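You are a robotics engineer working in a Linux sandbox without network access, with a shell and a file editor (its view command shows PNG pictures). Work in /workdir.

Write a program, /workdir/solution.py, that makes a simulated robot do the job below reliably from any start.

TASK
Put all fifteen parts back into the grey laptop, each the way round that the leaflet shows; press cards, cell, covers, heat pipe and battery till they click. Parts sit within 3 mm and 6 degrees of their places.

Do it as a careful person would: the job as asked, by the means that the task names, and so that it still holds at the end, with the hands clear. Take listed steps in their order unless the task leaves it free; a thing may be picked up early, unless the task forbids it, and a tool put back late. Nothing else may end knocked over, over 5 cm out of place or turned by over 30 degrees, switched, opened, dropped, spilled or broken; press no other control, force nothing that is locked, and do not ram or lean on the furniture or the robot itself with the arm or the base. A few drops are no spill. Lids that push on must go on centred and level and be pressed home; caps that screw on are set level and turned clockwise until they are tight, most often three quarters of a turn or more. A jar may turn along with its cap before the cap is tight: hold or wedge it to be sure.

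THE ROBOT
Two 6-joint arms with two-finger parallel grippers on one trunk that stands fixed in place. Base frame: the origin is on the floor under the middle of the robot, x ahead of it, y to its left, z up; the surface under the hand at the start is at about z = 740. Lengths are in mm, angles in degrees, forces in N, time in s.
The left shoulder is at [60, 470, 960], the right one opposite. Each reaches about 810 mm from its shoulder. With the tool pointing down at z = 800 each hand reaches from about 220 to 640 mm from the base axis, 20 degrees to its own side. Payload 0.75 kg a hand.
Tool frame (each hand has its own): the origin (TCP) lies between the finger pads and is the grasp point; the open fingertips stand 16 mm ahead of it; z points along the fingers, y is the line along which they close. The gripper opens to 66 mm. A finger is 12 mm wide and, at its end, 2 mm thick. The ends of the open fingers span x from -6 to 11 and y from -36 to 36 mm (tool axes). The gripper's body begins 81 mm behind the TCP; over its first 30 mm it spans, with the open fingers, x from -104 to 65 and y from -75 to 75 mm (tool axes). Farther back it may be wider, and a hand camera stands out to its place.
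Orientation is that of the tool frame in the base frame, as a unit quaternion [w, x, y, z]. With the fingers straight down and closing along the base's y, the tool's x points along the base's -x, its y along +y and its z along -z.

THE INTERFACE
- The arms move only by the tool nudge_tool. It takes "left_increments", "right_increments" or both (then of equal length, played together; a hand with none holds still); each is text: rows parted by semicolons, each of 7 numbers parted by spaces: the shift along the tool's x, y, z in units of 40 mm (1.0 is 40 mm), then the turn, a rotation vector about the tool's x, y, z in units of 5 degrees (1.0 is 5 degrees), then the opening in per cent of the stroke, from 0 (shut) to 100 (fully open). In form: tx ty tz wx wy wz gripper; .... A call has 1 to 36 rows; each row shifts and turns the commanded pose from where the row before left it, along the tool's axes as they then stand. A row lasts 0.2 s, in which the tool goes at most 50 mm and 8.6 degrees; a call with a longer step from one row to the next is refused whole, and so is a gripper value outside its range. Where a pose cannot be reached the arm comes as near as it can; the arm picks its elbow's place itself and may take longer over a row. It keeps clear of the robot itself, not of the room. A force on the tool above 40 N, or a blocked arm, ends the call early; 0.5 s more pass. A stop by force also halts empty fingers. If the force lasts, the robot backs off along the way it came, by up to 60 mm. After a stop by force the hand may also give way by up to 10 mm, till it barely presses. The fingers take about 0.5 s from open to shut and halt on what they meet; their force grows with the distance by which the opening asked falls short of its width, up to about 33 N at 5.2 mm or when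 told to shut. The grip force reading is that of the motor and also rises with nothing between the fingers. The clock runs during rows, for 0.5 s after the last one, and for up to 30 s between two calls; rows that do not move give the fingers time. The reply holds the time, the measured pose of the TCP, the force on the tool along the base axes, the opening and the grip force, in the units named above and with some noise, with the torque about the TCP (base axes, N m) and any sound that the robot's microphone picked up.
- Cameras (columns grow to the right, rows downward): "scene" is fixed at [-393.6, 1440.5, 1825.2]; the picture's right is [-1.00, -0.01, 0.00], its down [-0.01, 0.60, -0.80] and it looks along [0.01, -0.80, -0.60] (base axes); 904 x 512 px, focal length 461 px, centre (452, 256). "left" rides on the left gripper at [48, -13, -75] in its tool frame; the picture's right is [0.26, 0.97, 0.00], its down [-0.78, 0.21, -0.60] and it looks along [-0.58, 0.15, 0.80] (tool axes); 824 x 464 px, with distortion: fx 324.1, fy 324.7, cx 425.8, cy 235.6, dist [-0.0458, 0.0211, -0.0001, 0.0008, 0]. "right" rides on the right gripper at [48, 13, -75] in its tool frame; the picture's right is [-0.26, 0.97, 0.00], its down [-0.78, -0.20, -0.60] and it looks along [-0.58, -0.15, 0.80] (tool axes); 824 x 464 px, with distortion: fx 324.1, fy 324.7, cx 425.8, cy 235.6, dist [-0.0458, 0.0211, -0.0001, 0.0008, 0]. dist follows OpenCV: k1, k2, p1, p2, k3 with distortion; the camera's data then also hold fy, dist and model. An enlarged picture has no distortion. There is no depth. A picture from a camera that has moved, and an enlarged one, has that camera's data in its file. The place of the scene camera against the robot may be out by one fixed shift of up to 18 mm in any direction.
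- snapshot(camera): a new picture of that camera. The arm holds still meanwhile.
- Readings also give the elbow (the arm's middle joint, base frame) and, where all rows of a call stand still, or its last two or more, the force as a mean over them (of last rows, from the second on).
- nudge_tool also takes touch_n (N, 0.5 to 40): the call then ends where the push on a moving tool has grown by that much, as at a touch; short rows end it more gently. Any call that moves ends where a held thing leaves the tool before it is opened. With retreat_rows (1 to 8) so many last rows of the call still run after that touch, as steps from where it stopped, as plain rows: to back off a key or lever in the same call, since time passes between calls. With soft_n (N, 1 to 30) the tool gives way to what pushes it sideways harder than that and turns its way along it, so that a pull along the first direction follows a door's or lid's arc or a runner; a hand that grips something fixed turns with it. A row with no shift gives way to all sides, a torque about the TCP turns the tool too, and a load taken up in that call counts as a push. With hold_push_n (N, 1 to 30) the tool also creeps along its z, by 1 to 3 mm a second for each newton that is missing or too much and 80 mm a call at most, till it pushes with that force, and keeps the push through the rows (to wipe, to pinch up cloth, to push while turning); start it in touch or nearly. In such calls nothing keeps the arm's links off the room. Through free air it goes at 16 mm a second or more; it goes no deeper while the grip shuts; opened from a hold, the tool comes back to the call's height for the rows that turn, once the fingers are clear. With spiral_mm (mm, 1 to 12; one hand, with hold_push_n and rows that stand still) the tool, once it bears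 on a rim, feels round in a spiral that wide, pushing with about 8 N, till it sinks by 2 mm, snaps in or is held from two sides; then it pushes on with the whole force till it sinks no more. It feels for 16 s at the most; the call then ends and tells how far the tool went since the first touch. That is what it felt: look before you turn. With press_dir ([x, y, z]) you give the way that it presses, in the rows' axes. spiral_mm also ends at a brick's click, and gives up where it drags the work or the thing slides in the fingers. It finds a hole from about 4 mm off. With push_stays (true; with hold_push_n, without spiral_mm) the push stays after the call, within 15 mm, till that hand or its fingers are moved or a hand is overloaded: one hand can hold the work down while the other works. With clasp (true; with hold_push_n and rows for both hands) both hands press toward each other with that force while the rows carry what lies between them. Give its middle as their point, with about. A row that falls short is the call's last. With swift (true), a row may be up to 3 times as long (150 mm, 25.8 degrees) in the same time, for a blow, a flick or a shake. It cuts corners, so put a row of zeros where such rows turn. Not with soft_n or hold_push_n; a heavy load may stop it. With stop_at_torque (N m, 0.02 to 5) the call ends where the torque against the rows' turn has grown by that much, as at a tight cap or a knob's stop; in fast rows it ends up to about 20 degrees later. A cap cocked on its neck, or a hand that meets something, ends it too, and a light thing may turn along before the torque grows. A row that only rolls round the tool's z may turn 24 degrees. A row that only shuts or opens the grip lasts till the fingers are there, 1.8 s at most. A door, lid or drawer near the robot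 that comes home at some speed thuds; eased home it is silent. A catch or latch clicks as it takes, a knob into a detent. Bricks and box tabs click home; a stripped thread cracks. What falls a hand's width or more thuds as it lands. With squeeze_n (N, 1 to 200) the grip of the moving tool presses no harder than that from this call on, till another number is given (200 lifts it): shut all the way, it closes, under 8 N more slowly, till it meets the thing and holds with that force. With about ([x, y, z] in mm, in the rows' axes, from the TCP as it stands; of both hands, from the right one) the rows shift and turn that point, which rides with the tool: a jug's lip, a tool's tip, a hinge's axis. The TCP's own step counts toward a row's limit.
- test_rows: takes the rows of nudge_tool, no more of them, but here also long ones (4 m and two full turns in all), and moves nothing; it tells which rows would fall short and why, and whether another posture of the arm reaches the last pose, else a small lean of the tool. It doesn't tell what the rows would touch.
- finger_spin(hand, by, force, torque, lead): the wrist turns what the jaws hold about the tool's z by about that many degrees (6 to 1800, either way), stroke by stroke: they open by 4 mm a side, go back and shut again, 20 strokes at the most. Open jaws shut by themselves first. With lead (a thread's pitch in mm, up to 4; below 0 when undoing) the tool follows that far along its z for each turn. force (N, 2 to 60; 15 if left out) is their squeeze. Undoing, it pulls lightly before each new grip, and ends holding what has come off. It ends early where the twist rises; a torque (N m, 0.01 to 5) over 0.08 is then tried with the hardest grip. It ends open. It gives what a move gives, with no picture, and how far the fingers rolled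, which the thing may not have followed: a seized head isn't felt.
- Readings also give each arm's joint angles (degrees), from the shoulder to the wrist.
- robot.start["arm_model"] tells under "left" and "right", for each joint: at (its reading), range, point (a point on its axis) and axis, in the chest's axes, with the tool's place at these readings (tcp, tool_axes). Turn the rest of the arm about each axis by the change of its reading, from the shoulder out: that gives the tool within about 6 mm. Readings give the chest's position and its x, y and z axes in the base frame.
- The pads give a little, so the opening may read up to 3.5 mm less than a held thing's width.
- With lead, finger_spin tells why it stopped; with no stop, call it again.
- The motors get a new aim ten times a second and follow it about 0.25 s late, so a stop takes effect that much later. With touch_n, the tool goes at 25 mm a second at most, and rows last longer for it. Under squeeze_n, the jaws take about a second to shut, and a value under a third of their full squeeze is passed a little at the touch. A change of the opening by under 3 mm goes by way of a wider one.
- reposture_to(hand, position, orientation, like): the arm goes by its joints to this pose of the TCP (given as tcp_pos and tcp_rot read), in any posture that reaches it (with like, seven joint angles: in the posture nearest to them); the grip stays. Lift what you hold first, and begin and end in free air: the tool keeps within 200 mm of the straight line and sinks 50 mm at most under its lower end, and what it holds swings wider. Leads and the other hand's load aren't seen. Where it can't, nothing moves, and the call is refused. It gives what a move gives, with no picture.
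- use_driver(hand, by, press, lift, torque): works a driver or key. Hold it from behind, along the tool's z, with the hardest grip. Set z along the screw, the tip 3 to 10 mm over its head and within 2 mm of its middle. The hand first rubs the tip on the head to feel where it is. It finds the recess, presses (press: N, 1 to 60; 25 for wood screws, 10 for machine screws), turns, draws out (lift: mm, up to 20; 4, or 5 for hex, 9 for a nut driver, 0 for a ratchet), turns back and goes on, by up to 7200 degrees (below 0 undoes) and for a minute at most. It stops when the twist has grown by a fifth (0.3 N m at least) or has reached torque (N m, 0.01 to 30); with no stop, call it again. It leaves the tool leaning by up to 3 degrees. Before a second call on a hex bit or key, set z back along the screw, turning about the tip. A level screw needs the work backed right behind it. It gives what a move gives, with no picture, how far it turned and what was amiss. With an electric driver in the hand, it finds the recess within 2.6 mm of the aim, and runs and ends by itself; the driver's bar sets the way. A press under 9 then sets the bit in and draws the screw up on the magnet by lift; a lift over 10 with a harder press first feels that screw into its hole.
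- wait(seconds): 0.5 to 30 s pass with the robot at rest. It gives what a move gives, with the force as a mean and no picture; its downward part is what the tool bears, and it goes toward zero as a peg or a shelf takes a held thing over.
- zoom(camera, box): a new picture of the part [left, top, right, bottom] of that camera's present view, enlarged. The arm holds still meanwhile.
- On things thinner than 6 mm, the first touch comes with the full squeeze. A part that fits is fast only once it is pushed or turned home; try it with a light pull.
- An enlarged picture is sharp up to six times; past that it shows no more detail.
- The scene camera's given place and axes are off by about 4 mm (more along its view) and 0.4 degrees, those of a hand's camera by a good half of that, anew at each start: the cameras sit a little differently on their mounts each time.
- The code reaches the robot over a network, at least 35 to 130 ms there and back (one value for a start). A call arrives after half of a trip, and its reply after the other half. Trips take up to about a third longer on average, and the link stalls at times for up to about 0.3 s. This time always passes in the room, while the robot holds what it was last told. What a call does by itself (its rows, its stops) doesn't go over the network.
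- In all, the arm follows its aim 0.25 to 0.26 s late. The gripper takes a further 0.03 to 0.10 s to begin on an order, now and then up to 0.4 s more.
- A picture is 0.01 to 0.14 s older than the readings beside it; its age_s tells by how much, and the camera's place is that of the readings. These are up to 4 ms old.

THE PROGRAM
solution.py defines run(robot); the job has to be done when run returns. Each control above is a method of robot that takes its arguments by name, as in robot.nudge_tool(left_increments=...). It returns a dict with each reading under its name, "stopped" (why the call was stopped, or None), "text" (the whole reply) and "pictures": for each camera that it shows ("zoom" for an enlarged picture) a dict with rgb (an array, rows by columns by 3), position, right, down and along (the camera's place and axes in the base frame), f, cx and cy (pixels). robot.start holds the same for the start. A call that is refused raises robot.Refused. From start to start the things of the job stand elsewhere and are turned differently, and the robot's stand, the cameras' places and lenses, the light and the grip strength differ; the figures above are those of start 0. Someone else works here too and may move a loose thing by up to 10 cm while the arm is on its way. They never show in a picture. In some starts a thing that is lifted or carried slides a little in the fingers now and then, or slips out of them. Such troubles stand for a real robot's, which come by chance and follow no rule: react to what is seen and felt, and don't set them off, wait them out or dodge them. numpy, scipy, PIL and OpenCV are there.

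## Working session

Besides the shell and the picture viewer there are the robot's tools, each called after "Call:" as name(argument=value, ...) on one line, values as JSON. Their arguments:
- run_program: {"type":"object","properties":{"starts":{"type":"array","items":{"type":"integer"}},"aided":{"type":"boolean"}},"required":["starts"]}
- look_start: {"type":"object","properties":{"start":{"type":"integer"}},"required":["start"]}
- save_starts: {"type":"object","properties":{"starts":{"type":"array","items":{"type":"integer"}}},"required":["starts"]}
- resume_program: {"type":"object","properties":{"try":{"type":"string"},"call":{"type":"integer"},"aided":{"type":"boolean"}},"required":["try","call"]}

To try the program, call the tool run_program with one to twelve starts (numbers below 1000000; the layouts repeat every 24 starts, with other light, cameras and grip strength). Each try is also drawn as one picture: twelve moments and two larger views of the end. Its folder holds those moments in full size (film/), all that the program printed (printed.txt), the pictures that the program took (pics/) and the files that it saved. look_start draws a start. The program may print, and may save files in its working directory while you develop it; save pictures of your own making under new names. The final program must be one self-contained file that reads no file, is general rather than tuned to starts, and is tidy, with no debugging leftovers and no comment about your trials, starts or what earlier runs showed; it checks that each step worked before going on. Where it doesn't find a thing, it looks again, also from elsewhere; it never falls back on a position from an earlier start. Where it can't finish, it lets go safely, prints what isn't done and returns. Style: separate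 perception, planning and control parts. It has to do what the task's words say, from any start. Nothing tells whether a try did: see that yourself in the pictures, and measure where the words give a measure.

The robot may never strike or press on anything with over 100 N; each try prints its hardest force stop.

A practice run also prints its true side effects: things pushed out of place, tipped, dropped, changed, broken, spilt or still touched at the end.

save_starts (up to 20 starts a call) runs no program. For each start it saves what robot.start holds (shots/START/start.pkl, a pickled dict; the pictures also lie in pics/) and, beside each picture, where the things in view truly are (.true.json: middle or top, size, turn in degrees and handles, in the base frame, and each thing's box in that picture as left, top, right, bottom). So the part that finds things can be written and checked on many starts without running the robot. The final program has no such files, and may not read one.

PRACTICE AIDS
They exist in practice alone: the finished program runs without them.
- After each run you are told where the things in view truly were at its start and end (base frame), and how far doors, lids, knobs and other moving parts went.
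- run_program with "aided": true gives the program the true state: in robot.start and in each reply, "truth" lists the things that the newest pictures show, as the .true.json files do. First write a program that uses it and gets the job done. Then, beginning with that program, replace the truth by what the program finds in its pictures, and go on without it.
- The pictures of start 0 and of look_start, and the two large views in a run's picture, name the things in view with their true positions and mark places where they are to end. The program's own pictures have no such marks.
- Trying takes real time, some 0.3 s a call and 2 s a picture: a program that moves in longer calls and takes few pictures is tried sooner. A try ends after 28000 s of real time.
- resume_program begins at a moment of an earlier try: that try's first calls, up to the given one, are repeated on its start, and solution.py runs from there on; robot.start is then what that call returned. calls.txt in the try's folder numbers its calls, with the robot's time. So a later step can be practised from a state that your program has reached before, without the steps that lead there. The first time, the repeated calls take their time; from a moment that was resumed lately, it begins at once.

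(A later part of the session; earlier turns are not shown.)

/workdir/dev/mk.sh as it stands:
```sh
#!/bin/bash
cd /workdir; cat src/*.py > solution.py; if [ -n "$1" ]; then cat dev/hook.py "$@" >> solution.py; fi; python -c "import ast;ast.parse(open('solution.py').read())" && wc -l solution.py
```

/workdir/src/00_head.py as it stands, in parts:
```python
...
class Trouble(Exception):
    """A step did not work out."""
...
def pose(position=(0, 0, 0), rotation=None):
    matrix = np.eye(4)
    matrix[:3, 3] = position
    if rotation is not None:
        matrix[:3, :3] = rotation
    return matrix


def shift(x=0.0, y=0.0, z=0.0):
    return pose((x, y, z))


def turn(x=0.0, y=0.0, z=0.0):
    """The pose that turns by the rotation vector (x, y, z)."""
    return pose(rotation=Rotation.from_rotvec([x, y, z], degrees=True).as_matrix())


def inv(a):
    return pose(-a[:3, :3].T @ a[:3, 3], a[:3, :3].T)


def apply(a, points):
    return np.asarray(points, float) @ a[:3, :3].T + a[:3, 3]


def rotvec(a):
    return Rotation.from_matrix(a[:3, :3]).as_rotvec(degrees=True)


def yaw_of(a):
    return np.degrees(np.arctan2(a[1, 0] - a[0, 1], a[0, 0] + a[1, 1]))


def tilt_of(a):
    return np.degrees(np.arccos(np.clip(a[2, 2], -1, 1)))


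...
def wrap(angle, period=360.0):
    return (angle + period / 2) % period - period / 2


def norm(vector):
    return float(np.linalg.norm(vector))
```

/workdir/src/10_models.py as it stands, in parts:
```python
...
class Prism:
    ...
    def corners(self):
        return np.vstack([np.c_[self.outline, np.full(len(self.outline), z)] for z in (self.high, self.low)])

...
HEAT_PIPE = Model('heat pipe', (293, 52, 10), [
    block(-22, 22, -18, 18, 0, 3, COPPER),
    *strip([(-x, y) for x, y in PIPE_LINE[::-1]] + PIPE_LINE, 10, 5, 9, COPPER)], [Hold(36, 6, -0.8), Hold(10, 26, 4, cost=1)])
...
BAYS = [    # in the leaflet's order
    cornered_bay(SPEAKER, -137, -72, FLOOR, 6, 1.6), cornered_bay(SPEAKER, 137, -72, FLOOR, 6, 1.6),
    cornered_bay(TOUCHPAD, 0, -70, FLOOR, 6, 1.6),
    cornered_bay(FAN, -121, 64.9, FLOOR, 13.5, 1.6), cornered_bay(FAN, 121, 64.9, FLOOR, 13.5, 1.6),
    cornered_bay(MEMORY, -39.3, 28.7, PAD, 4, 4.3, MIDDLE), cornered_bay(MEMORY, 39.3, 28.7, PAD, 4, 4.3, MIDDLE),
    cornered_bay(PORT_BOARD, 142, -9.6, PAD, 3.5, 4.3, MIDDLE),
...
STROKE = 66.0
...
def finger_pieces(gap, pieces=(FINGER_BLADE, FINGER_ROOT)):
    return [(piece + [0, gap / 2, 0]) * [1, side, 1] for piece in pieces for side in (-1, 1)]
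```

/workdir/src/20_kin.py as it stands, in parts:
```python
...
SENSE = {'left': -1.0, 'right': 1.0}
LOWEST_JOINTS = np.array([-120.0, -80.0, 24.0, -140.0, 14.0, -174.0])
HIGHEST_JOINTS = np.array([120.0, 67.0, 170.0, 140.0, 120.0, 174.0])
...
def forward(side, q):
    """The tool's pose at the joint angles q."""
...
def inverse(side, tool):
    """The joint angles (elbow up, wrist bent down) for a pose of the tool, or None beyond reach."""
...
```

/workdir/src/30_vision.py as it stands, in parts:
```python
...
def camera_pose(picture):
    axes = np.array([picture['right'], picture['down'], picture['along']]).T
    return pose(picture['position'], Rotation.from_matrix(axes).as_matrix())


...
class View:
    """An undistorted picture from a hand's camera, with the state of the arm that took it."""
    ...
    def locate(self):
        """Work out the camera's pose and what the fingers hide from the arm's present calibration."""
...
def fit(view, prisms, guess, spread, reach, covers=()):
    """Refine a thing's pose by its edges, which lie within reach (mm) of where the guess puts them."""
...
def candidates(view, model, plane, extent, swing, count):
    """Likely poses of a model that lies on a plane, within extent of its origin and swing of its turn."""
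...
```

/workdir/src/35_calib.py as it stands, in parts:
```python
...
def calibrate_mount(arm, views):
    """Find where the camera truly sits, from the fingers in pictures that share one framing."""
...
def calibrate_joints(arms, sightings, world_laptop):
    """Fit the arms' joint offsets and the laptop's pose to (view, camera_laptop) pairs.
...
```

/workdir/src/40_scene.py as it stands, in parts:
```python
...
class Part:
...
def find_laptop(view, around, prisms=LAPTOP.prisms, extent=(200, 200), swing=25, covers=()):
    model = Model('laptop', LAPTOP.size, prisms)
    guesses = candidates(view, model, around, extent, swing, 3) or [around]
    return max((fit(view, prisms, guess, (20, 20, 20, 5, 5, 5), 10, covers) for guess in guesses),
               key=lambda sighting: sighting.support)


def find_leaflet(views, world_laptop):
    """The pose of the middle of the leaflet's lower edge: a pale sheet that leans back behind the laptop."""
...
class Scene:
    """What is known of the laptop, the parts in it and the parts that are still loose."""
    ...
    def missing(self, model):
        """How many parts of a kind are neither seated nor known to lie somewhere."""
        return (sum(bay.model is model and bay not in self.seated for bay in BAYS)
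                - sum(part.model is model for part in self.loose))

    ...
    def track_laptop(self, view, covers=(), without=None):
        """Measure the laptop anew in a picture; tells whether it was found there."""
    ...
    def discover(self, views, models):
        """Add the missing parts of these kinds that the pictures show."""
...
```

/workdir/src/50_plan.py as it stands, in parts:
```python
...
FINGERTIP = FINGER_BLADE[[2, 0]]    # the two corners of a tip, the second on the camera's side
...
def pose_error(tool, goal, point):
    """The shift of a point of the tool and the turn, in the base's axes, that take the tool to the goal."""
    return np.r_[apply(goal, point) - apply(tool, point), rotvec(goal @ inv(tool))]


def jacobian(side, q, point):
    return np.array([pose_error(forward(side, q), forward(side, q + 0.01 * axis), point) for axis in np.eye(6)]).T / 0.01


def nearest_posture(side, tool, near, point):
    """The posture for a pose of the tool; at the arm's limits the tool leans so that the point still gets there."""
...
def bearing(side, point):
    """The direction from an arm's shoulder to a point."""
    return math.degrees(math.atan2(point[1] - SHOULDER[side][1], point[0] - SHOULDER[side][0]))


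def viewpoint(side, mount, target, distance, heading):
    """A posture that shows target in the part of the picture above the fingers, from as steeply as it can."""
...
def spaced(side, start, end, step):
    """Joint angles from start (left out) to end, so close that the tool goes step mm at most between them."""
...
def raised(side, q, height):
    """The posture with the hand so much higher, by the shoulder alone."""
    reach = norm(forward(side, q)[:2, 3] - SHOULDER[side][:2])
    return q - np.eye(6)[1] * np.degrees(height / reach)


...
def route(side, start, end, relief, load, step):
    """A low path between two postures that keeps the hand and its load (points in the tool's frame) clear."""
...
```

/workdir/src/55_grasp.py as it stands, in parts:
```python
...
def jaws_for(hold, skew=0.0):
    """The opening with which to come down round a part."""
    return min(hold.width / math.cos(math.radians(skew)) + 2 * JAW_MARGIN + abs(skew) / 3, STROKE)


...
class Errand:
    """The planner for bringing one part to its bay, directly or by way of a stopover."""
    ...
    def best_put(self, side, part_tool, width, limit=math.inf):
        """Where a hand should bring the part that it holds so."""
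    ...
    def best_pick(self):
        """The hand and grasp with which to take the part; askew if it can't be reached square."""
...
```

```bash
cd /workdir; cat > src/60_control.py <<'E'

# ---------------------------------------------------------------- control

PLAY = np.array([0.3, 2.7, 0.55, 0.42, 0.5, 0.6])          # how far a joint's aim must swing back before it reverses
SCATTER = np.array([0.08, 0.1, 0.08, 0.15, 0.12, 0.2])     # by how much a joint misses a small step
STIFFNESS = np.array([43, 265, 227, 10.4, 37, 10.4])       # N m per radian
ALL_JOINTS, SHOULDER_ONLY = np.ones(6, bool), np.arange(6) == 1
WIDE_FRAME, FULL_FRAME = [190, 0, 660, 264], [0, 0, 824, 464]


class Arm:
    """One arm with its gripper and camera. Poses and joint angles are true ones: readings plus offsets."""

    def __init__(self, robot, side):
        self.robot, self.side = robot, side
        self.offsets = np.zeros(6)
        self.take_readings(robot.start)
        self.aim, self.opening = self.read.copy(), STROKE
        self.sag = np.array([0.05, -0.9, 0.5, 0.0, 0.0, 0.0])    # aim less reading in the middle of the play
        self.way = np.zeros(6)                                   # the way each joint last moved
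        picture = robot.start['pictures'][side]
        self.mount = self.given_mount = inv(forward(side, self.read)) @ camera_pose(picture)

    def take_readings(self, reply):
        rotation = Rotation.from_quat(reply[self.side + '_tcp_rot'], scalar_first=True).as_matrix()
        self.read = inverse(self.side, pose(reply[self.side + '_tcp_pos'], rotation))
        if self.read is None:
            self.read = np.delete(reply[self.side + '_joint angles'], 2)
        self.gap, self.reply = reply[self.side + '_finger_gap'], reply

    @property
    def joints(self):
        return self.read + self.offsets

    @property
    def tool(self):
        return forward(self.side, self.joints)

    def look(self, frame=FULL_FRAME):
        picture = self.robot.zoom(camera=self.side, box=frame)['pictures']['zoom']
        read = inverse(self.side, camera_pose(picture) @ inv(self.given_mount))
        self.read = self.read if read is None else read
        return View(picture, self, self.read, self.gap)

    def send(self, aims, rest=0):
        """Play aims for the joints as rows, and then some rows of rest."""
        steps = []
        for aim in aims:
            for q in spaced(self.side, self.aim, aim, 47.0):
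                steps.append(inv(forward(self.side, self.aim)) @ forward(self.side, q))
                self.aim = q
        rows = [' '.join(f'{value:.5f}' for value in (*step[:3, 3] / 40, *rotvec(step) / 5, self.opening / STROKE * 100))
                for step in steps + [np.eye(4)] * rest]
        for first in range(0, len(rows), 36):
            reply = self.robot.nudge_tool(**{self.side + '_increments': ';'.join(rows[first:first + 36])})
            self.take_readings(reply)
            if reply['stopped']:
                raise Trouble(reply['stopped'])

    def follow(self, path, rest=1, moving=ALL_JOINTS, free=True):
        """Go through joint angles, leading the moving joints by their friction; free: the hand touches nothing."""
        aims, last, way = [], self.joints, np.zeros(6)
        for q in path:
            way = np.where(moving & (np.abs(q - last) > 0.02), np.sign(q - last), way)
            aims.append(np.where(moving, q - self.offsets, self.read) + self.sag + way * PLAY / 2)
            last = q
        self.send(aims, rest)
        self.way = np.where(way != 0, way, self.way)
        if free:
            lag = self.aim - self.read
            self.sag = np.where(way != 0, lag - way * PLAY / 2, np.clip(self.sag, lag - PLAY / 2, lag + PLAY / 2))

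    def go(self, q, step=45.0, free=True):
        self.follow(spaced(self.side, self.joints, q, step), free=free)

    def reach(self, tool, point, step=20.0, free=True):
        self.go(nearest_posture(self.side, tool, self.joints, point), step, free)

    def creep(self, goal, point, weights, tolerance, tries=4):
        """Bring the tool to a near pose, each time by the joints that promise the least miss.

        weights turns a pose_error into the misses that count, in mm. Returns the miss that is left.
        """
        for left in range(tries, -1, -1):
            miss = weights @ pose_error(self.tool, goal, point)
            if norm(miss) < tolerance or not left:
                break
            effects, options = weights @ jacobian(self.side, self.joints, point), []
            for choice in itertools.product((False, True), repeat=6):
                used = effects * choice
                step = np.linalg.solve(used.T @ used + 0.02 * np.eye(6), used.T @ miss)
                scatter = (SCATTER + 0.1 * PLAY * (step * self.way < 0)) * np.linalg.norm(used, axis=0)
                if ((self.joints + step > LOWEST_JOINTS - 3) & (self.joints + step < HIGHEST_JOINTS + 2)).all():
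                    options.append((math.hypot(norm(miss - used @ step), norm(scatter)), np.array(choice), step))
            _, choice, step = min(options, key=lambda option: option[0])
            if not choice.any():
                break
            self.follow([self.joints + step], moving=choice)
        return norm(miss)

    def rise(self, height, free=True):
        """Go up, or down, by the shoulder alone."""
        self.follow(spaced(self.side, self.joints, raised(self.side, self.joints, height), 6.0), 1, SHOULDER_ONLY, free)

    def lean(self, force, point, rest=1):
        """Push straight down with a point of the tool that already touches something."""
        torques = -np.degrees(jacobian(self.side, self.joints, point)[2]) * force / 1000
        aim = self.read + self.sag + SHOULDER_ONLY * PLAY / 2 + np.degrees(torques / STIFFNESS)
        self.send(np.linspace(self.aim, aim, 3)[1:], rest)

    def set_opening(self, opening, rest=3):
        self.opening = float(np.clip(opening, 0, STROKE))
        self.send([], rest)
E
cat > src/70_job.py <<'E'

# ---------------------------------------------------------------- the job

TIP = FINGERTIP.mean(0)


def weighing(height, tilt, yaw):
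    """Weights for Arm.creep: what an error in height (per mm) and in tilt and yaw (per degree) counts for."""
    return np.diag([1, 1, height, tilt, tilt, yaw])


class Job:
    def __init__(self, robot):
        self.arms = {side: Arm(robot, side) for side in ('right', 'left')}
        self.scene, self.busy = None, None

    # ---- looking round

    def park(self, arm):
        outward = -SENSE[arm.side]
        if arm.tool[2, 3] < 830:
            arm.rise(60)
        arm.go(viewpoint(arm.side, arm.mount, [400, outward * 520, LAPTOP_LEVEL], 330, -outward * 75))

    def use(self, side):
        """The arm of that side, once the other one is out of its way."""
        if self.busy not in (None, self.arms[side]):
            self.park(self.busy)
        self.busy = self.arms[side]
        return self.busy

    def overlook(self, arm, target, distance, heading):
        """A wide picture of a place, or None if the arm cannot get there."""
        for swerve in (0, 25, -25):
            q = viewpoint(arm.side, arm.mount, target, distance, heading + swerve)
            if q is not None:
                arm.go(q)
                return arm.look(WIDE_FRAME)
        return None

    def survey(self):
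        """Find the laptop, calibrate both arms on it, and find the leaflet and the parts."""
        self.park(self.arms['left'])
        for y in (40, -90, 170):
            view = self.overlook(self.use('right'), [500, y, LAPTOP_LEVEL], 450, 165)
            first = find_laptop(view, shift(520, y, LAPTOP_LEVEL) @ turn(z=-90))
            if first.support > 0.6:
                break
        else:
            raise Trouble('the laptop is not in sight')
        self.scene = scene = Scene(first.pose)
        marks, sweeps = [view], []
        for side in self.arms:
            arm, outward = self.use(side), -SENSE[side]
            for u, v, distance, swing in ((0, -110, 380, 180), (50, -30, 260, 90), (50, -30, 260, -90), (0, -30, 300, -40)):
                target = apply(scene.level, [-outward * u, v, 0])
                marks.append(self.overlook(arm, target, distance, bearing(side, target) + outward * swing))
            for u in (250, 420):
                sweeps.append(self.overlook(arm, apply(scene.level, [-outward * u, 0, 0]), 450, -outward * 80))
        marks, sweeps = [view for view in marks if view], [view for view in sweeps if view]
        self.calibrate(marks, sweeps)
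        scene.leaflet = find_leaflet(marks + sweeps, scene.laptop)
        scene.discover(marks, [HEAT_PIPE])
        scene.discover(sweeps, {bay.model: None for bay in BAYS if scene.missing(bay.model)})

    def calibrate(self, marks, others):
        for arm in self.arms.values():
            calibrate_mount(arm, [view for view in marks + others if view.arm is arm])
        sightings = []
        for view in marks:
            view.locate()
            seen = find_laptop(view, self.scene.level, extent=(70, 70), swing=9)
            if seen.support > 0.6:
                sightings.append((view, inv(view.camera) @ seen.pose))
        self.scene.laptop, misses = calibrate_joints(list(self.arms.values()), sightings, self.scene.level)
        note('calibrated', self.scene.laptop[:3, 3], misses, [arm.offsets for arm in self.arms.values()])
        for view in marks + others:
            view.locate()

    # ---- moving parts

    def travel(self, arm, tool, relief, load=None):
        end = nearest_posture(arm.side, tool, inverse(arm.side, tool) if inverse(arm.side, tool) is not None else arm.joints, TIP)
        fingers = np.vstack(finger_pieces(arm.opening, [FINGERTIP]))
        step = 42.0 if load is None else 30.0
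        arm.follow(route(arm.side, arm.joints, end, relief, fingers if load is None else np.vstack([fingers, load]), step))

    def sight(self, view, model, guess, doubt):
        """Measure a part in a close picture; it lies within about doubt (mm) of the guess."""
        spread = (doubt, doubt, doubt, 4, 4, 4)
        best = fit(view, model.prisms, guess, spread, doubt)
        if best.support < 0.75:
            for other in candidates(view, model, guess, (3 * doubt, 3 * doubt), 12, 2):
                best = max(best, fit(view, model.prisms, other, spread, 2.5), key=lambda sighting: sighting.support)
        note('  sight', model.name, view.number, round(best.support, 2), round(best.length), best.pose[:3, 3] - guess[:3, 3], rotvec(inv(guess) @ best.pose))
        SEEN.append((view.number, model.name, best.pose))
        if best.support < 0.5:
            raise Trouble(f'the {model.name} is not where it should be')
        return best.pose

    def pick(self, errand, pick):
        """Take the part; returns its pose in the tool's frame."""
        arm, part, model, hold = self.use(pick.side), errand.part, errand.model, pick.grasp.hold
        part_tool = turn(z=pick.spin) @ pick.grasp.part_tool
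        arm.opening = jaws_for(hold, wrap(pick.spin) * (model.period > 0))
        self.travel(arm, shift(z=40) @ part.pose @ part_tool, errand.relief)
        lying = self.sight(arm.look(), model, part.pose, 6)
        above = model.size[2] - hold.height + 5
        arm.reach(shift(z=above) @ lying @ part_tool, TIP)
        lying = self.sight(arm.look(), model, lying, 3)
        miss = arm.creep(shift(z=above) @ lying @ part_tool, TIP, weighing(0.25, 0.4, 0.3), 1.5)
        arm.reach(shift(z=0.7) @ lying @ part_tool, TIP, 5)
        lying = self.sight(arm.look(), model, lying, 2)
        note('  down', round(miss, 2), pose_error(arm.tool, lying @ part_tool, TIP))
        arm.creep(lying @ part_tool, TIP, weighing(2, 0.4, 0.3), 2.0, 3)
        note('  down', pose_error(arm.tool, lying @ part_tool, TIP))
        held = inv(arm.tool) @ lying
        arm.set_opening(0, 4)
        note('  gap', arm.gap, arm.reply[arm.side + '_grip_force'])
        if not hold.width - 5 < arm.gap < hold.width + 9:
            raise Trouble(f'the fingers missed the {model.name}')
        arm.reach(shift(z=22) @ arm.tool, TIP, 8)
        view = arm.look()
        held[1, 3] = inv(part_tool)[1, 3]
        return inv(view.tool) @ self.sight(view, model, view.tool @ held, 3)

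    def measure_held(self, arm, model, held):
        """Look at the part in the hand and at the laptop below it; returns the part's pose in the tool's frame."""
        view = arm.look()
        world_part = self.sight(view, model, view.tool @ held, 2)
        before = self.scene.laptop
        found = self.scene.track_laptop(view, [(model, world_part)])
        note('  laptop', np.round(self.scene.support, 2), self.scene.laptop[:3, 3] - before[:3, 3], rotvec(inv(before) @ self.scene.laptop))
        SEEN.append((view.number, 'laptop', self.scene.laptop))
        if not found:
            raise Trouble('the laptop is not where it should be')
        return inv(view.tool) @ world_part

    def put(self, errand, arm, held, width):
        scene, model = self.scene, errand.model
        put = errand.best_put(arm.side, inv(held), width)
        note('  put', round(put.cost, 1), put.final, put.lying[:3, 3], round(tilt_of(put.standing)))
        load = apply(held, np.vstack([prism.corners() for prism in model.prisms]))
        self.travel(arm, shift(z=28) @ scene.laptop @ put.standing @ inv(held), errand.relief, load)
        hover = max(post.high for post in errand.bay.guides) - errand.bay.seat[2, 3] + 3.5 if put.final else 6
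        lever = math.radians(min(model.radius, 70))
        for turn_ in range(6):
            held = self.measure_held(arm, model, held)
            point = held[:3, 3]
            landing = nearest_posture(arm.side, scene.laptop @ shift(z=1) @ put.standing @ inv(held), arm.joints, point)
            over = raised(arm.side, landing, hover - 1)
            if turn_ == 0:
                arm.go(over, 12)
                continue
            weights = weighing(1, 0.6 * lever, lever)
            down = weights @ jacobian(arm.side, arm.joints, point)[:, 1]
            weights = (np.eye(6) - 0.8 * np.outer(down, down) / (down @ down)) @ weights
            miss = arm.creep(forward(arm.side, over), point, weights, 0.7, 0)
            note('  over', round(miss, 2), pose_error(arm.tool, forward(arm.side, over), point))
            if miss < 0.9:
                break
            note('  crept', arm.creep(forward(arm.side, over), point, weights, 0.6))
        height = (inv(scene.laptop @ put.standing) @ arm.tool @ held)[2, 3]
        arm.rise(-height - 1.5, free=False)
        held = self.measure_held(arm, model, held)
        error = inv(scene.laptop @ put.standing) @ arm.tool @ held
        note('  landed', error[:3, 3], rotvec(error), arm.reply['text'][-150:] if 'sound' in arm.reply['text'] else '')
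        arm.set_opening(width + 5)
        arm.reach(shift(z=25) @ arm.tool, TIP, 8)
        return put

    def inspect(self, arm, model, lying):
        """Where a part that should lie so in the laptop truly lies, in the laptop's frame."""
        view = arm.look()
        self.scene.track_laptop(view, [(model, self.scene.laptop @ lying)])
        SEEN.append((view.number, 'laptop', self.scene.laptop))
        seen = inv(self.scene.laptop) @ self.sight(view, model, self.scene.laptop @ lying, 3)
        note('  lies', np.round(self.scene.support, 2), (inv(lying) @ seen)[:3, 3], rotvec(inv(lying) @ seen))
        return seen

    def press(self, arm, model, lying):
        arm.opening = 0
        top = max(prism.high for prism in model.prisms)
        tool = arm.tool.copy()
        low = min(FINGERTIP, key=lambda corner: apply(tool, corner)[2])
        tool[:3, 3] += apply(self.scene.laptop @ lying, [0, 0, top + 5]) - apply(tool, low)
        arm.send([], 3)
        arm.reach(tool, low, 10)
        arm.creep(tool, low, weighing(0.3, 0.1, 0.1), 1.5)
        arm.rise(apply(self.scene.laptop @ lying, [0, 0, top - 2])[2] - apply(arm.tool, low)[2], free=False)
        for force in (2, 5, 8, 11, 14, 18):
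            arm.lean(force, low)
            note('  press', force, apply(inv(self.scene.laptop @ lying) @ arm.tool, low), arm.reply[arm.side + '_ft_force'], arm.reply['text'].split('\n')[-1][-120:])
            if 'click' in arm.reply['text']:
                note(arm.reply['text'], list(arm.reply))
                break
        arm.lean(0, low, 0)
        arm.reach(shift(z=25) @ arm.tool, low, 10)

    def refit(self, bay):
        scene = self.scene
        parts = [part for part in scene.loose if part.model is bay.model]
        part = max(parts, key=lambda part: bay.seat[0, 3] * apply(inv(scene.laptop), part.pose[:3, 3])[0])
        for _ in range(3):
            errand = Errand(scene, part, bay)
            pick = errand.best_pick()
            if pick.side is None:
                raise Trouble(f'the {bay.model.name} is out of reach')
            note(bay.model.name, pick.side, 'cost', round(pick.cost, 1), 'pitch', round(np.degrees(np.arcsin(pick.grasp.part_tool[2, 0]))), 'spin', pick.spin, pick.grasp.hold.width)
            held = self.pick(errand, pick)
            arm = self.arms[pick.side]
            scene.loose.remove(part)
            put = self.put(errand, arm, held, pick.grasp.hold.width)
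            lying = self.inspect(arm, bay.model, put.lying)
            if put.final:
                if bay.presses:
                    self.press(arm, bay.model, lying)
                    arm.set_opening(STROKE)
                    lying = self.inspect(arm, bay.model, put.lying)
                scene.seated[bay] = lying
                return
            part.pose = scene.level @ lying
            scene.loose.append(part)
E
cat > dev/hook.py <<'E'

# ---- development only
import pickle, time, traceback, base64, zlib
np.set_printoptions(suppress=True, precision=2, linewidth=200)
LOG, SEEN, MOVES, NOW, CALLS = [], [], [], [0.0], [0]
def note(*a): print(f'{NOW[0]:6.1f} #{CALLS[0]}', *a, flush=True)
_look, _send = Arm.look, Arm.send
def _logged_look(self, frame=FULL_FRAME):
    v = _look(self, frame)
    v.number = len(LOG)
    LOG.append(dict(side=self.side, jpg=cv2.imencode('.jpg', v.image.astype('u1'), [1, 96])[1], lens=v.lens, joints=v.joints, gap=v.gap, offsets=self.offsets.copy(), mount=self.mount.copy(), given=self.given_mount, frame=list(frame), t=self.reply['time_s'], tag=TAG[0]))
    return v
def _logged_send(self, aims, rest=0):
    before = self.aim.copy(), self.read.copy()
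    try: _send(self, aims, rest)
    finally:
        r = self.reply; NOW[0] = r['time_s']
        MOVES.append(dict(side=self.side, before=before, aim=self.aim.copy(), read=self.read.copy(), n=len(aims), t=r['time_s'], sag=self.sag.copy(), force=r[self.side + '_ft_force'], torque=r[self.side + '_ft_torque'], gap=self.gap, opening=self.opening))
TAG = ['']
Arm.look, Arm.send = _logged_look, _logged_send
class Counting:
    def __init__(s, robot): s.robot = robot; s.start = robot.start; s.Refused = robot.Refused
    def __getattr__(s, name):
        f = getattr(s.robot, name)
        def g(**kw): CALLS[0] += 1; return f(**kw)
        return g
def dump(**extra): pickle.dump(dict(views=LOG, seen=SEEN, moves=MOVES, **extra), open('log.pkl', 'wb'))
def state(job):
    s = job.scene
    return dict(calls=CALLS[0], arms={k: {n: getattr(a, n) for n in ('offsets', 'aim', 'opening', 'sag', 'way', 'mount', 'given_mount', 'read', 'gap')} for k, a in job.arms.items()},
                busy=job.busy and job.busy.side, laptop=s.laptop, leaflet=s.leaflet, loose=[(p.model.name, p.pose) for p in s.loose], seated={BAYS.index(b): T for b, T in s.seated.items()})
def restore(robot, st):
    job = Job.__new__(Job); job.arms = {}; CALLS[0] = st['calls']; models = {b.model.name: b.model for b in BAYS}
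    for k, d in st['arms'].items():
        a = job.arms[k] = Arm.__new__(Arm); a.robot, a.side, a.reply = robot, k, robot.start; a.__dict__.update(d)
    job.busy = job.arms.get(st['busy']); s = job.scene = Scene(st['laptop']); s.leaflet = st['leaflet']
    s.loose = [Part(models[n], T) for n, T in st['loose']]; s.seated = {BAYS[k]: T for k, T in st['seated'].items()}
    return job
E
cat > dev/x2.py <<'E'
def run(robot):
    job = Job(Counting(robot)); states = []
    try:
        job.survey()
        note('leaflet', (inv(job.scene.laptop) @ job.scene.leaflet)[:3, 3], len(job.scene.loose))
        for p in job.scene.loose: note(p.model.name, p.pose[:3, 3], round(yaw_of(p.pose)))
        for k in (0, 2, 4, 6):
            states.append(state(job))
            job.refit(BAYS[k])
    except Exception: traceback.print_exc(file=__import__('sys').stdout)
    dump(states=states)
E
dev/mk.sh dev/x2.py
```

```text
1375 solution.py
```

Call:
run_program(starts=[11,20])

```text
start 11: the program ran to its end; ended at 235 s after 167 calls; force stops 0; side effects: none; picture: runs/010_start11/film.png
truly, at the start (base frame, mm): laptop touchpad middle [410.0, 442.0, 754.0], turned -105.0 degrees; laptop speaker middle [564.0, 374.0, 750.0], turned 71.0 degrees; laptop speaker middle [223.0, -265.0, 748.0], turned -80.0 degrees; cooling fan middle [379.0, 326.0, 749.0], turned -101.0 degrees; cooling fan middle [605.0, -395.0, 744.0], turned -101.0 degrees; green memory module middle [368.0, -233.0, 754.0], turned -88.0 degrees; green memory module middle [368.0, -337.0, 754.0], turned -92.0 degrees; black drive card middle [488.0, 424.0, 754.0], turned -103.0 degrees; white wireless card middle [517.0, 273.0, 754.0], turned -105.0 degrees; clock cell middle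 [534.0, 336.0, 754.0], turned -105.0 degrees; red port board middle [525.0, -285.0, 756.0], turned -87.0 degrees; copper heat pipe middle [262.0, 43.0, 754.0], turned -83.0 degrees; blue heat spreader middle [459.0, 315.0, 754.0], turned -107.0 degrees; perforated shield middle [305.0, -248.0, 749.0], turned 86.0 degrees; slim battery middle [275.0, 375.0, 749.0], turned 78.0 degrees; wide parts board middle [430.0, 380.0, 746.0], turned -105.0 degrees
truly, at the end (base frame, mm): laptop touchpad middle [375.0, 30.0, 751.0], turned -90.0 degrees; laptop speaker middle [373.0, 165.0, 754.0], turned 90.0 degrees; laptop speaker middle [223.0, -265.0, 748.0], turned -80.0 degrees; cooling fan middle [379.0, 326.0, 749.0], turned -101.0 degrees; cooling fan middle [511.0, -91.0, 753.0], turned -90.0 degrees; green memory module middle [368.0, -233.0, 754.0], turned -88.0 degrees; green memory module middle [473.0, -9.0, 755.0], turned -89.0 degrees; black drive card middle [488.0, 424.0, 754.0], turned -103.0 degrees; white wireless card middle [517.0, 273.0, 754.0], turned -105.0 degrees; clock cell middle [534.0, 336.0, 754.0], turned -105.0 degrees; red port board middle [525.0, -285.0, 756.0], turned -87.0 degrees; copper heat pipe middle [262.0, 43.0, 754.0], turned -83.0 degrees; blue heat spreader middle [459.0, 315.0, 754.0], turned -107.0 degrees; perforated shield middle [305.0, -248.0, 749.0], turned 86.0 degrees; slim battery middle [275.0, 375.0, 749.0], turned 78.0 degrees; grey laptop middle [448.0, 30.0, 750.0], turned -90.0 degrees
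#131   down [-1.22  0.25  0.46  0.88  0.53  0.08]
 197.5 #132   gap 28.9 29.4
 198.9 #134   sight memory module 46 0.91 427 [-0.04 -0.01  0.2 ] [ 0.76 -0.01 -0.08]
 198.9 #134   put 0.8 True [39.3  28.7   1.95] 0
 202.9 #136   sight memory module 47 0.91 423 [-0.04 -0.04  0.2 ] [-0.92 -0.04  0.04]
 202.9 #136   laptop [   0.79 1105.94] [ 0.22 -0.42  0.15] [-0.41  0.08 -0.  ]
 204.4 #138   sight memory module 48 0.91 422 [-0.01 -0.    0.01] [-0.61  0.19 -0.01]
 204.4 #138   laptop [   0.78 1061.44] [-0.23  0.    0.23] [-0.04 -0.04 -0.01]
 204.4 #138   over 2.54 [-0.75 -3.14 -3.04 -0.67  0.02 -0.14]
 209.0 #142   crept 1.1936406108211466
 209.0 #143   sight memory module 49 0.9 423 [-0.    0.01 -0.01] [ 0.02  0.26 -0.05]
 209.0 #143   laptop [  0.79 964.06] [ 0.03  0.   -0.04] [-0.02 -0.06  0.01]
 209.0 #143   over 2.08 [ 2.3   0.19  0.85 -0.25 -0.45 -0.31]
 213.5 #147   crept 0.870961584422667
 213.5 #148   sight memory module 50 0.9 422 [ 0.01 -0.01  0.11] [ 0.2  -0.15 -0.03]
 213.5 #148   laptop [  0.79 923.09] [ 0.11 -0.15  0.21] [-0.01 -0.03 -0.  ]
 213.5 #148   over 0.77 [ 1.06  0.77  2.17  0.34 -0.3   0.05]
 214.8 #150   sight memory module 51 0.89 423 [-0.01 -0.   -0.1 ] [-0.02 -0.13 -0.01]
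 214.8 #150   laptop [  0.79 887.47] [ 0.08  0.02 -0.15] [-0.02  0.    0.01]
 214.8 #150   landed [ 0.17 -0.74  1.87] [-0.09 -0.33  0.29] 
 218.1 #153   sight memory module 52 0.9 489 [-0.48 -0.08  1.95] [-1.51 -0.08  0.43]
 218.1 #153   lies [   0.82 1307.9 ] [ 0.09 -0.49  1.94] [-1.51 -0.08  0.43]
 224.5 #158   press 2 [ 1.65 -1.37  1.82] [-13.3, -13.2, 6.5] chest axes: [[1.0, 0.0, 0.0001], [0.0, 1.0, 0.0], [-0.0001, 0.0, 1.0]]
 225.7 #159   press 5 [ 1.71 -1.38  1.65] [-14.3, -14.3, 8.7] chest axes: [[1.0, 0.0, 0.0001], [0.0, 1.0, 0.0], [-0.0001, 0.0, 1.0]]
 227.0 #160   press 8 [ 1.94 -1.49  1.53] [-14.6, -12.5, 10.7] chest axes: [[1.0, 0.0, 0.0001], [0.0, 1.0, -0.0001], [-0.0001, 0.0001, 1.0]]
 228.2 #161   press 11 [ 2.08 -1.67  1.49] [-1.1, 3.2, 13.7] chest axes: [[1.0, 0.0, 0.0002], [0.0, 1.0, -0.0001], [-0.0002, 0.0001, 1.0]]
 229.4 #162   press 14 [ 2.57 -1.88  1.44] [-12.4, -7.9, 15.0] chest axes: [[1.0, 0.0, 0.0002], [0.0, 1.0, -0.0002], [-0.0002, 0.0002, 1.0]]
 230.7 #163   press 18 [ 3.   -1.87  0.97] [8.8, 13.4, 18.0] chest axes: [[1.0, 0.0, 0.0002], [0.0, 1.0, -0.0002], [-0.0002, 0.0002, 1.0]]
 234.7 #167   sight memory module 53 0.91 489 [-0.23  0.09  0.86] [0.   0.45 0.42]
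 234.7 #167   lies [   0.83 1540.76] [-0.09 -0.24  0.86] [0.   0.45 0.42]

start 20: the program ran to its end; ended at 134 s after 84 calls; force stops 0; side effects: none; picture: runs/010_start20/film.png
truly, at the start (base frame, mm): laptop touchpad middle [373.0, 412.0, 754.0], turned -77.0 degrees; laptop speaker middle [539.0, 493.0, 750.0], turned -90.0 degrees; laptop speaker middle [459.0, -256.0, 750.0], turned 155.0 degrees; cooling fan middle [394.0, 307.0, 749.0], turned 28.0 degrees; cooling fan middle [451.0, -458.0, 748.0], turned -179.0 degrees; green memory module middle [388.0, -284.0, 754.0], turned -88.0 degrees; green memory module middle [388.0, -388.0, 754.0], turned -92.0 degrees; black drive card middle [450.0, 433.0, 754.0], turned -75.0 degrees; white wireless card middle [546.0, 313.0, 754.0], turned -77.0 degrees; clock cell middle [532.0, 377.0, 754.0], turned -77.0 degrees; red port board middle [545.0, -338.0, 756.0], turned -87.0 degrees; copper heat pipe middle [265.0, 6.0, 754.0], turned -91.0 degrees; blue heat spreader middle [475.0, 323.0, 754.0], turned -79.0 degrees; perforated shield middle [257.0, -377.0, 748.0], turned 82.0 degrees; slim battery middle [302.0, 340.0, 749.0], turned -77.0 degrees; wide parts board middle [419.0, 366.0, 746.0], turned -77.0 degrees
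truly, at the end (base frame, mm): laptop touchpad middle [393.0, 408.0, 754.0], turned -98.0 degrees; laptop speaker middle [373.0, 166.0, 754.0], turned -90.0 degrees; laptop speaker middle [459.0, -256.0, 750.0], turned 155.0 degrees; cooling fan middle [394.0, 307.0, 749.0], turned 28.0 degrees; cooling fan middle [451.0, -458.0, 748.0], turned -179.0 degrees; green memory module middle [388.0, -284.0, 754.0], turned -88.0 degrees; green memory module middle [388.0, -388.0, 754.0], turned -92.0 degrees; black drive card middle [450.0, 433.0, 754.0], turned -75.0 degrees; white wireless card middle [546.0, 313.0, 754.0], turned -77.0 degrees; clock cell middle [532.0, 377.0, 754.0], turned -77.0 degrees; red port board middle [545.0, -338.0, 756.0], turned -87.0 degrees; copper heat pipe middle [265.0, 6.0, 754.0], turned -91.0 degrees; blue heat spreader middle [475.0, 323.0, 754.0], turned -79.0 degrees; perforated shield middle [257.0, -377.0, 748.0], turned 82.0 degrees; slim battery middle [302.0, 340.0, 749.0], turned -77.0 degrees; wide parts board middle [419.0, 366.0, 746.0], turned -77.0 degrees
0.57  0.06]
  95.6 #44   laptop [  0.86 390.6 ] [-3.03 -1.91  1.26] [ 0.3  -0.16 -0.27]
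  96.9 #46   sight speaker 18 0.97 253 [ 0.25  0.44 -0.19] [ 1.61  2.17 -0.05]
  96.9 #46   laptop [  0.89 367.91] [-0.27 -0.47 -0.42] [ 0.04  0.36 -0.02]
  96.9 #46   over 1.9 [-0.14 -1.9   1.46 -2.12  1.33  0.79]
 101.0 #50   crept 1.6977920112393547
 101.0 #51   sight speaker 19 0.93 253 [-0.05  0.12  0.05] [-0.25  0.65  0.01]
 101.0 #51   laptop [  0.88 369.61] [-0.06  0.58  0.38] [-0.03 -0.1  -0.02]
 101.0 #51   over 1.33 [ 0.01 -0.98 -0.75 -1.51 -0.3  -0.6 ]
 105.0 #55   crept 1.451320090152411
 105.0 #56   sight speaker 20 0.97 252 [ 0.1  -0.34 -0.21] [ 0.34 -1.82 -0.16]
 105.0 #56   laptop [  0.89 385.1 ] [-0.   -0.33  0.11] [-0.02 -0.08 -0.  ]
 105.0 #56   over 1.57 [ 0.44  1.61 -0.98  0.53  0.26  0.34]
 106.1 #57   crept 0.4339086185532164
 106.1 #58   sight speaker 21 0.92 253 [-0.29  0.08  0.39] [-1.67  0.78  0.25]
 106.1 #58   laptop [  0.87 366.64] [0.11 0.09 0.16] [-0.01 -0.04 -0.05]
 106.1 #58   over 1.18 [ 0.87 -0.08 -0.5  -0.84 -1.46 -0.37]
 110.2 #62   crept 1.1234331266999957
 110.2 #63   sight speaker 22 0.89 253 [ 0.1  -0.01 -0.18] [ 0.57 -0.09 -0.01]
 110.2 #63   laptop [  0.87 359.19] [ 0.   -0.17 -0.13] [0.02 0.11 0.05]
 110.2 #63   over 0.96 [ 0.96 -0.48  0.2  -0.46 -0.83  0.24]
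 114.3 #67   crept 0.6814365908891982
 115.4 #69   sight speaker 23 0.88 253 [-0.09 -0.26  0.11] [-0.66 -1.53  0.13]
 115.4 #69   laptop [  0.72 353.98] [0.35 2.07 0.55] [-0.75  0.08  0.66]
 115.4 #69   landed [ 1.5   0.18 -1.25] [-0.41 -1.45 -0.53] 
 118.8 #72   sight speaker 24 0.91 305 [ 0.3  -1.32 -2.77] [ 0.08  0.04 -0.27]
 118.8 #72   lies [  0.77 503.61] [ 1.34  0.31 -2.76] [ 0.08  0.04 -0.27]
 118.8 #72 touchpad left cost 3.3 pitch 14 spin 0 54
 123.6 #74   sight touchpad 25 0.8 337 [-1.7  -3.55  4.24] [ 8.35  0.3  -0.42]
 125.2 #76   sight touchpad 26 0.73 319 [-0.79  0.09 -0.58] [ 4.97  0.41 -0.2 ]
 128.9 #80   sight touchpad 27 0.68 277 [ 0.63  0.37 -2.67] [-2.53  9.13 -3.25]
 128.9 #80   down 1.13 [ 5.35  1.39  3.97 10.31  2.61 -0.66]
 132.0 #83   down [-1.1  -1.24 -0.78  7.77  0.11  3.9 ]
 133.7 #84   gap 0.2 16.8
Traceback (most recent call last):
  File "solution.py", line 1373, in run
    job.refit(BAYS[k])
    ~~~~~~~~~^^^^^^^^^
  File "solution.py", line 1313, in refit
    held = self.pick(errand, pick)
  File "solution.py", line 1224, in pick
    raise Trouble(f'the fingers missed the {model.name}')
<run_path>.Trouble: the fingers missed the touchpad
```

```bash
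cd /workdir; cut -c1-170 runs/010_start11/printed.txt | head -150
```

```text
  47.5 #28 calibrated [444.78  26.48 751.74] [0.48 0.47 0.39 0.36 0.68 0.62 0.59 0.4  0.55] [array([-1.19,  0.16, -0.64,  0.98,  3.03, -0.28]), array([ 1.19,  0.28, -0.58
  47.5 #28 leaflet [ 65. 230. -10.] 14
  47.5 #28 heat pipe [253.61  40.8  752.  ] -84
  47.5 #28 shield [ 300.81 -249.96  750.23] -94
  47.5 #28 battery [276.44 375.11 744.96] 78
  47.5 #28 heat spreader [461.02 313.64 752.  ] -108
  47.5 #28 touchpad [413.15 444.86 747.66] -106
  47.5 #28 memory module [ 362.46 -236.12  751.98] -89
  47.5 #28 speaker [568.62 372.51 743.78] -110
  47.5 #28 fan [ 599.33 -401.19  745.13] -102
  47.5 #28 memory module [ 361.78 -339.48  752.  ] -92
  47.5 #28 fan [381.31 326.1  746.32] -102
  47.5 #28 drive card [493.15 423.46 749.62] -105
  47.5 #28 port board [ 520.49 -291.16  752.  ] -88
  47.5 #28 wireless card [519.32 270.73 752.  ] -106
  47.5 #28 clock cell [538.24 334.28 746.5 ] -157
  47.5 #28 speaker left cost 0.2 pitch 7 spin 0 24
  82.2 #30   sight speaker 13 1.0 326 [-0.5  -2.79  1.54] [-1.25 -2.38  0.  ]
  83.6 #32   sight speaker 14 0.99 327 [-0.24 -0.36  0.11] [ 0.08 -1.31 -0.07]
  87.2 #36   sight speaker 15 0.99 327 [ 0.16 -0.09  0.06] [-0.07  0.26  0.01]
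  87.2 #36   down 1.42 [ 1.46 -1.   -1.78 -0.24 -0.    0.42]
  88.4 #37   down [-0.8   0.99  0.53  0.27  0.63 -0.53]
  90.0 #38   gap 22.8 28.9
  91.4 #40   sight speaker 16 0.99 251 [0.01 0.13 0.49] [-0.38  0.98  0.09]
  91.4 #40   put 0.0 True [-137.   -72.    -2.3] 0
  95.1 #42   sight speaker 17 0.97 255 [-0.03 -0.19  0.05] [ 0.06 -1.09  0.09]
  95.1 #42   laptop [  0.93 453.2 ] [-0.05 -1.88  0.93] [ 0.05 -0.17 -0.05]
  96.7 #44   sight speaker 18 0.97 252 [-0.09  0.04 -0.  ] [-0.8  -0.06 -0.12]
  96.7 #44   laptop [  0.92 351.75] [ 0.02 -0.42 -0.71] [-0.1   0.49  0.11]
  96.7 #44   over 1.59 [ 2.83 -2.11  5.71 -0.15 -1.22  0.25]
 100.0 #47   crept 0.5321668746811641
 100.0 #48   sight speaker 19 0.98 251 [ 0.06 -0.03 -0.09] [ 0.15 -0.22 -0.06]
 100.0 #48   laptop [  0.94 369.75] [ 0.19  0.4  -0.22] [-0.01 -0.04 -0.03]
 100.0 #48   over 0.65 [ 1.   -0.43  1.39  0.29 -0.68 -0.14]
 101.6 #50   sight speaker 20 0.91 252 [-0.18  0.52  0.44] [-0.92  2.81  0.15]
 101.6 #50   laptop [  0.92 349.16] [ 0.15 -0.07 -0.07] [-0.01  0.07  0.02]
 101.6 #50   landed [-0.08 -0.02  0.78] [-1.22  2.23 -0.18] 
 104.9 #53   sight speaker 21 0.97 305 [-0.08 -0.41  0.2 ] [-1.41  0.73 -0.06]
 104.9 #53   lies [  0.95 456.97] [ 0.41 -0.07  0.19] [-1.41  0.73 -0.06]
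 104.9 #53 touchpad left cost 3.3 pitch 14 spin 0 54
 109.1 #55   sight touchpad 22 0.98 324 [ 2.11 -5.05  5.26] [1.65 0.68 0.03]
 110.5 #57   sight touchpad 23 0.99 299 [ 0.25 -0.46  0.39] [-0.59  0.15 -0.14]
 114.0 #61   sight touchpad 24 0.96 297 [-0.11  0.39 -0.01] [-0.43 -0.13  0.07]
 114.0 #61   down 0.92 [-2.54 -0.07 -0.47  0.24  0.82  0.18]
 116.2 #63   down [-0.26  1.24 -0.04  0.06  0.23 -0.11]
 117.9 #64   gap 52.9 28.8
 119.3 #66   sight touchpad 25 1.0 267 [-0.5  -0.94  0.28] [0.13 0.13 0.29]
 119.3 #66   put 2.2 True [  0.  -70.   -2.3] 0
 124.1 #68   sight touchpad 26 0.96 267 [-0.    0.05 -0.02] [ 0.01  0.08 -0.07]
 124.1 #68   laptop [  0.84 848.62] [0.15 1.13 0.6 ] [-0.04 -0.03  0.04]
 125.6 #70   sight touchpad 27 0.95 267 [-0.   -0.02 -0.02] [-0.08  0.17 -0.04]
 125.6 #70   laptop [  0.78 895.62] [ 0.17 -0.43  0.16] [ 0.03  0.01 -0.09]
 125.6 #70   over 1.46 [ 1.46 -0.42  0.11 -0.33 -0.53 -0.08]
 127.9 #72   crept 0.4623350757367443
 127.9 #73   sight touchpad 28 0.95 267 [ 0.   -0.01  0.01] [-0.02 -0.02  0.  ]
 127.9 #73   laptop [  0.82 882.59] [-0.17  0.15 -0.34] [ 0.02  0.01 -0.01]
 127.9 #73   over 0.68 [ 0.25 -0.97  1.36 -0.33  0.11  0.02]
 129.4 #75   sight touchpad 29 0.98 267 [-0.    0.01  0.08] [ 0.2  -0.08  0.05]
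 129.4 #75   laptop [  0.78 842.24] [ 0.04 -0.02  0.11] [-0.04 -0.01 -0.01]
 129.4 #75   landed [-0.22  0.03  1.98] [ 0.49  0.08 -0.04] 
 132.7 #78   sight touchpad 30 0.97 331 [-0.06  0.24  0.31] [1.5  0.63 0.16]
 132.7 #78   lies [   0.84 1076.51] [-0.24 -0.07  0.31] [1.5  0.63 0.16]
 132.7 #78 fan right cost 0.0 pitch 14 spin 0 54
 142.8 #82   sight fan 31 0.98 328 [-0.61 -0.14 -2.35] [-0.34 -0.66 -0.13]
 144.2 #84   sight fan 32 0.98 327 [-0.01 -0.41  0.21] [-0.   -0.22  0.04]
 146.6 #87   sight fan 33 0.95 307 [0.   0.32 0.11] [ 0.16  0.29 -0.03]
 146.6 #87   down 0.78 [ 3.76 -2.41  2.21 -0.14 -0.31 -0.39]
 148.9 #89   down [-0.14 -0.19 -0.12 -2.28  0.26  0.01]
 150.5 #90   gap 53.1 29.2
 152.0 #92   sight fan 34 0.95 280 [-0.14 -0.47 -0.09] [ 0.15 -0.13  0.05]
 152.0 #92   put 0.0 True [121.   64.9  -2.3] 0
 155.8 #94   sight fan 35 0.95 280 [0.05 0.03 0.11] [ 0.3   0.23 -0.02]
 155.8 #94   laptop [  0.71 738.46] [-1.15  1.59 -0.42] [ 0.25 -0.04  0.05]
 157.9 #96   sight fan 36 0.94 280 [-0.06 -0.01 -0.12] [-0.25 -0.   -0.01]
 157.9 #96   laptop [  0.72 654.78] [0.73 0.   0.97] [0.95 0.03 0.09]
 157.9 #96   over 1.82 [ 1.46 -0.71 -0.86 -0.44 -0.98 -0.28]
 162.9 #100   crept 1.1005922616804125
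 162.9 #101   sight fan 37 0.92 280 [0.05 0.01 0.01] [ 0.3  -0.18  0.09]
 162.9 #101   laptop [  0.75 632.77] [-0.71 -0.1  -0.74] [-1.03  0.11 -0.05]
 162.9 #101   over 1.28 [ 0.81  0.79 -0.57 -0.47  0.19 -0.1 ]
 168.0 #105   crept 0.9339670208386173
 168.0 #106   sight fan 38 0.91 280 [-0.03 -0.    0.  ] [-0.17  0.1  -0.04]
 168.0 #106   laptop [  0.68 652.85] [ 0.9  -0.05  1.28] [ 0.96  0.08 -0.12]
 168.0 #106   over 1.35 [ 1.52  0.17  1.44 -1.24 -1.39 -0.06]
 173.3 #110   crept 1.0372205734269286
 173.3 #111   sight fan 39 0.91 280 [-0.01 -0.03 -0.11] [-0.08 -0.15 -0.06]
 173.3 #111   laptop [  0.73 668.87] [-0.73  0.01 -1.26] [-0.89 -0.1   0.13]
 173.3 #111   over 1.43 [ 0.31  0.57 -2.05 -0.98 -1.06 -0.19]
 178.5 #115   crept 1.2003664347565428
 178.5 #116   sight fan 40 0.92 280 [0.03 0.04 0.09] [0.16 0.06 0.04]
 178.5 #116   laptop [  0.72 664.73] [-0.25  0.15  0.1 ] [-0.12 -0.01 -0.  ]
 178.5 #116   over 1.1 [ 0.58  0.57 -0.11 -0.83 -1.54 -0.4 ]
 181.7 #118   crept 1.0743918782880835
 182.9 #120   sight fan 41 0.89 281 [-0.08  0.    0.03] [-0.54 -0.16 -0.17]
 182.9 #120   laptop [  0.8  632.99] [ 0.23 -0.04 -0.14] [ 0.    0.03 -0.02]
 182.9 #120   landed [-0.11  0.68  3.15] [-1.92  1.13 -0.09] 
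 186.3 #123   sight fan 42 0.95 328 [ 1.2  -0.29  0.37] [-1.72 -0.96 -0.27]
 186.3 #123   lies [  0.7  747.08] [0.27 1.2  0.36] [-1.72 -0.96 -0.27]
 186.3 #123 memory module right cost 0.2 pitch 21 spin 0 30
 190.8 #125   sight memory module 43 0.96 488 [1.66 0.16 2.2 ] [ 0.23 -0.28 -0.87]
 192.1 #127   sight memory module 44 0.92 476 [ 0.13  0.04 -0.45] [-0.32  0.31 -0.07]
 194.6 #130   sight memory module 45 0.93 489 [-0.08 -0.25 -0.04] [-0.08 -0.17  0.05]
 194.6 #130   down 1.02 [ 0.75 -1.68 -1.69 -0.79  0.22  0.08]
 195.8 #131   down [-1.22  0.25  0.46  0.88  0.53  0.08]
 197.5 #132   gap 28.9 29.4
 198.9 #134   sight memory module 46 0.91 427 [-0.04 -0.01  0.2 ] [ 0.76 -0.01 -0.08]
 198.9 #134   put 0.8 True [39.3  28.7   1.95] 0
 202.9 #136   sight memory module 47 0.91 423 [-0.04 -0.04  0.2 ] [-0.92 -0.04  0.04]
 202.9 #136   laptop [   0.79 1105.94] [ 0.22 -0.42  0.15] [-0.41  0.08 -0.  ]
 204.4 #138   sight memory module 48 0.91 422 [-0.01 -0.    0.01] [-0.61  0.19 -0.01]
 204.4 #138   laptop [   0.78 1061.44] [-0.23  0.    0.23] [-0.04 -0.04 -0.01]
 204.4 #138   over 2.54 [-0.75 -3.14 -3.04 -0.67  0.02 -0.14]
 209.0 #142   crept 1.1936406108211466
 209.0 #143   sight memory module 49 0.9 423 [-0.    0.01 -0.01] [ 0.02  0.26 -0.05]
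 209.0 #143   laptop [  0.79 964.06] [ 0.03  0.   -0.04] [-0.02 -0.06  0.01]
 209.0 #143   over 2.08 [ 2.3   0.19  0.85 -0.25 -0.45 -0.31]
 213.5 #147   crept 0.870961584422667
 213.5 #148   sight memory module 50 0.9 422 [ 0.01 -0.01  0.11] [ 0.2  -0.15 -0.03]
 213.5 #148   laptop [  0.79 923.09] [ 0.11 -0.15  0.21] [-0.01 -0.03 -0.  ]
 213.5 #148   over 0.77 [ 1.06  0.77  2.17  0.34 -0.3   0.05]
 214.8 #150   sight memory module 51 0.89 423 [-0.01 -0.   -0.1 ] [-0.02 -0.13 -0.01]
 214.8 #150   laptop [  0.79 887.47] [ 0.08  0.02 -0.15] [-0.02  0.    0.01]
 214.8 #150   landed [ 0.17 -0.74  1.87] [-0.09 -0.33  0.29] 
 218.1 #153   sight memory module 52 0.9 489 [-0.48 -0.08  1.95] [-1.51 -0.08  0.43]
 218.1 #153   lies [   0.82 1307.9 ] [ 0.09 -0.49  1.94] [-1.51 -0.08  0.43]
 224.5 #158   press 2 [ 1.65 -1.37  1.82] [-13.3, -13.2, 6.5] chest axes: [[1.0, 0.0, 0.0001], [0.0, 1.0, 0.0], [-0.0001, 0.0, 1.0]]
 225.7 #159   press 5 [ 1.71 -1.38  1.65] [-14.3, -14.3, 8.7] chest axes: [[1.0, 0.0, 0.0001], [0.0, 1.0, 0.0], [-0.0001, 0.0, 1.0]]
 227.0 #160   press 8 [ 1.94 -1.49  1.53] [-14.6, -12.5, 10.7] chest axes: [[1.0, 0.0, 0.0001], [0.0, 1.0, -0.0001], [-0.0001, 0.0001, 1.0]]
 228.2 #161   press 11 [ 2.08 -1.67  1.49] [-1.1, 3.2, 13.7] chest axes: [[1.0, 0.0, 0.0002], [0.0, 1.0, -0.0001], [-0.0002, 0.0001, 1.0]]
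 229.4 #162   press 14 [ 2.57 -1.88  1.44] [-12.4, -7.9, 15.0] chest axes: [[1.0, 0.0, 0.0002], [0.0, 1.0, -0.0002], [-0.0002, 0.0002, 1.0]]
 230.7 #163   press 18 [ 3.   -1.87  0.97] [8.8, 13.4, 18.0] chest axes: [[1.0, 0.0, 0.0002], [0.0, 1.0, -0.0002], [-0.0002, 0.0002, 1.0]]
 234.7 #167   sight memory module 53 0.91 489 [-0.23  0.09  0.86] [0.   0.45 0.42]
 234.7 #167   lies [   0.83 1540.76] [-0.09 -0.24  0.86] [0.   0.45 0.42]
```

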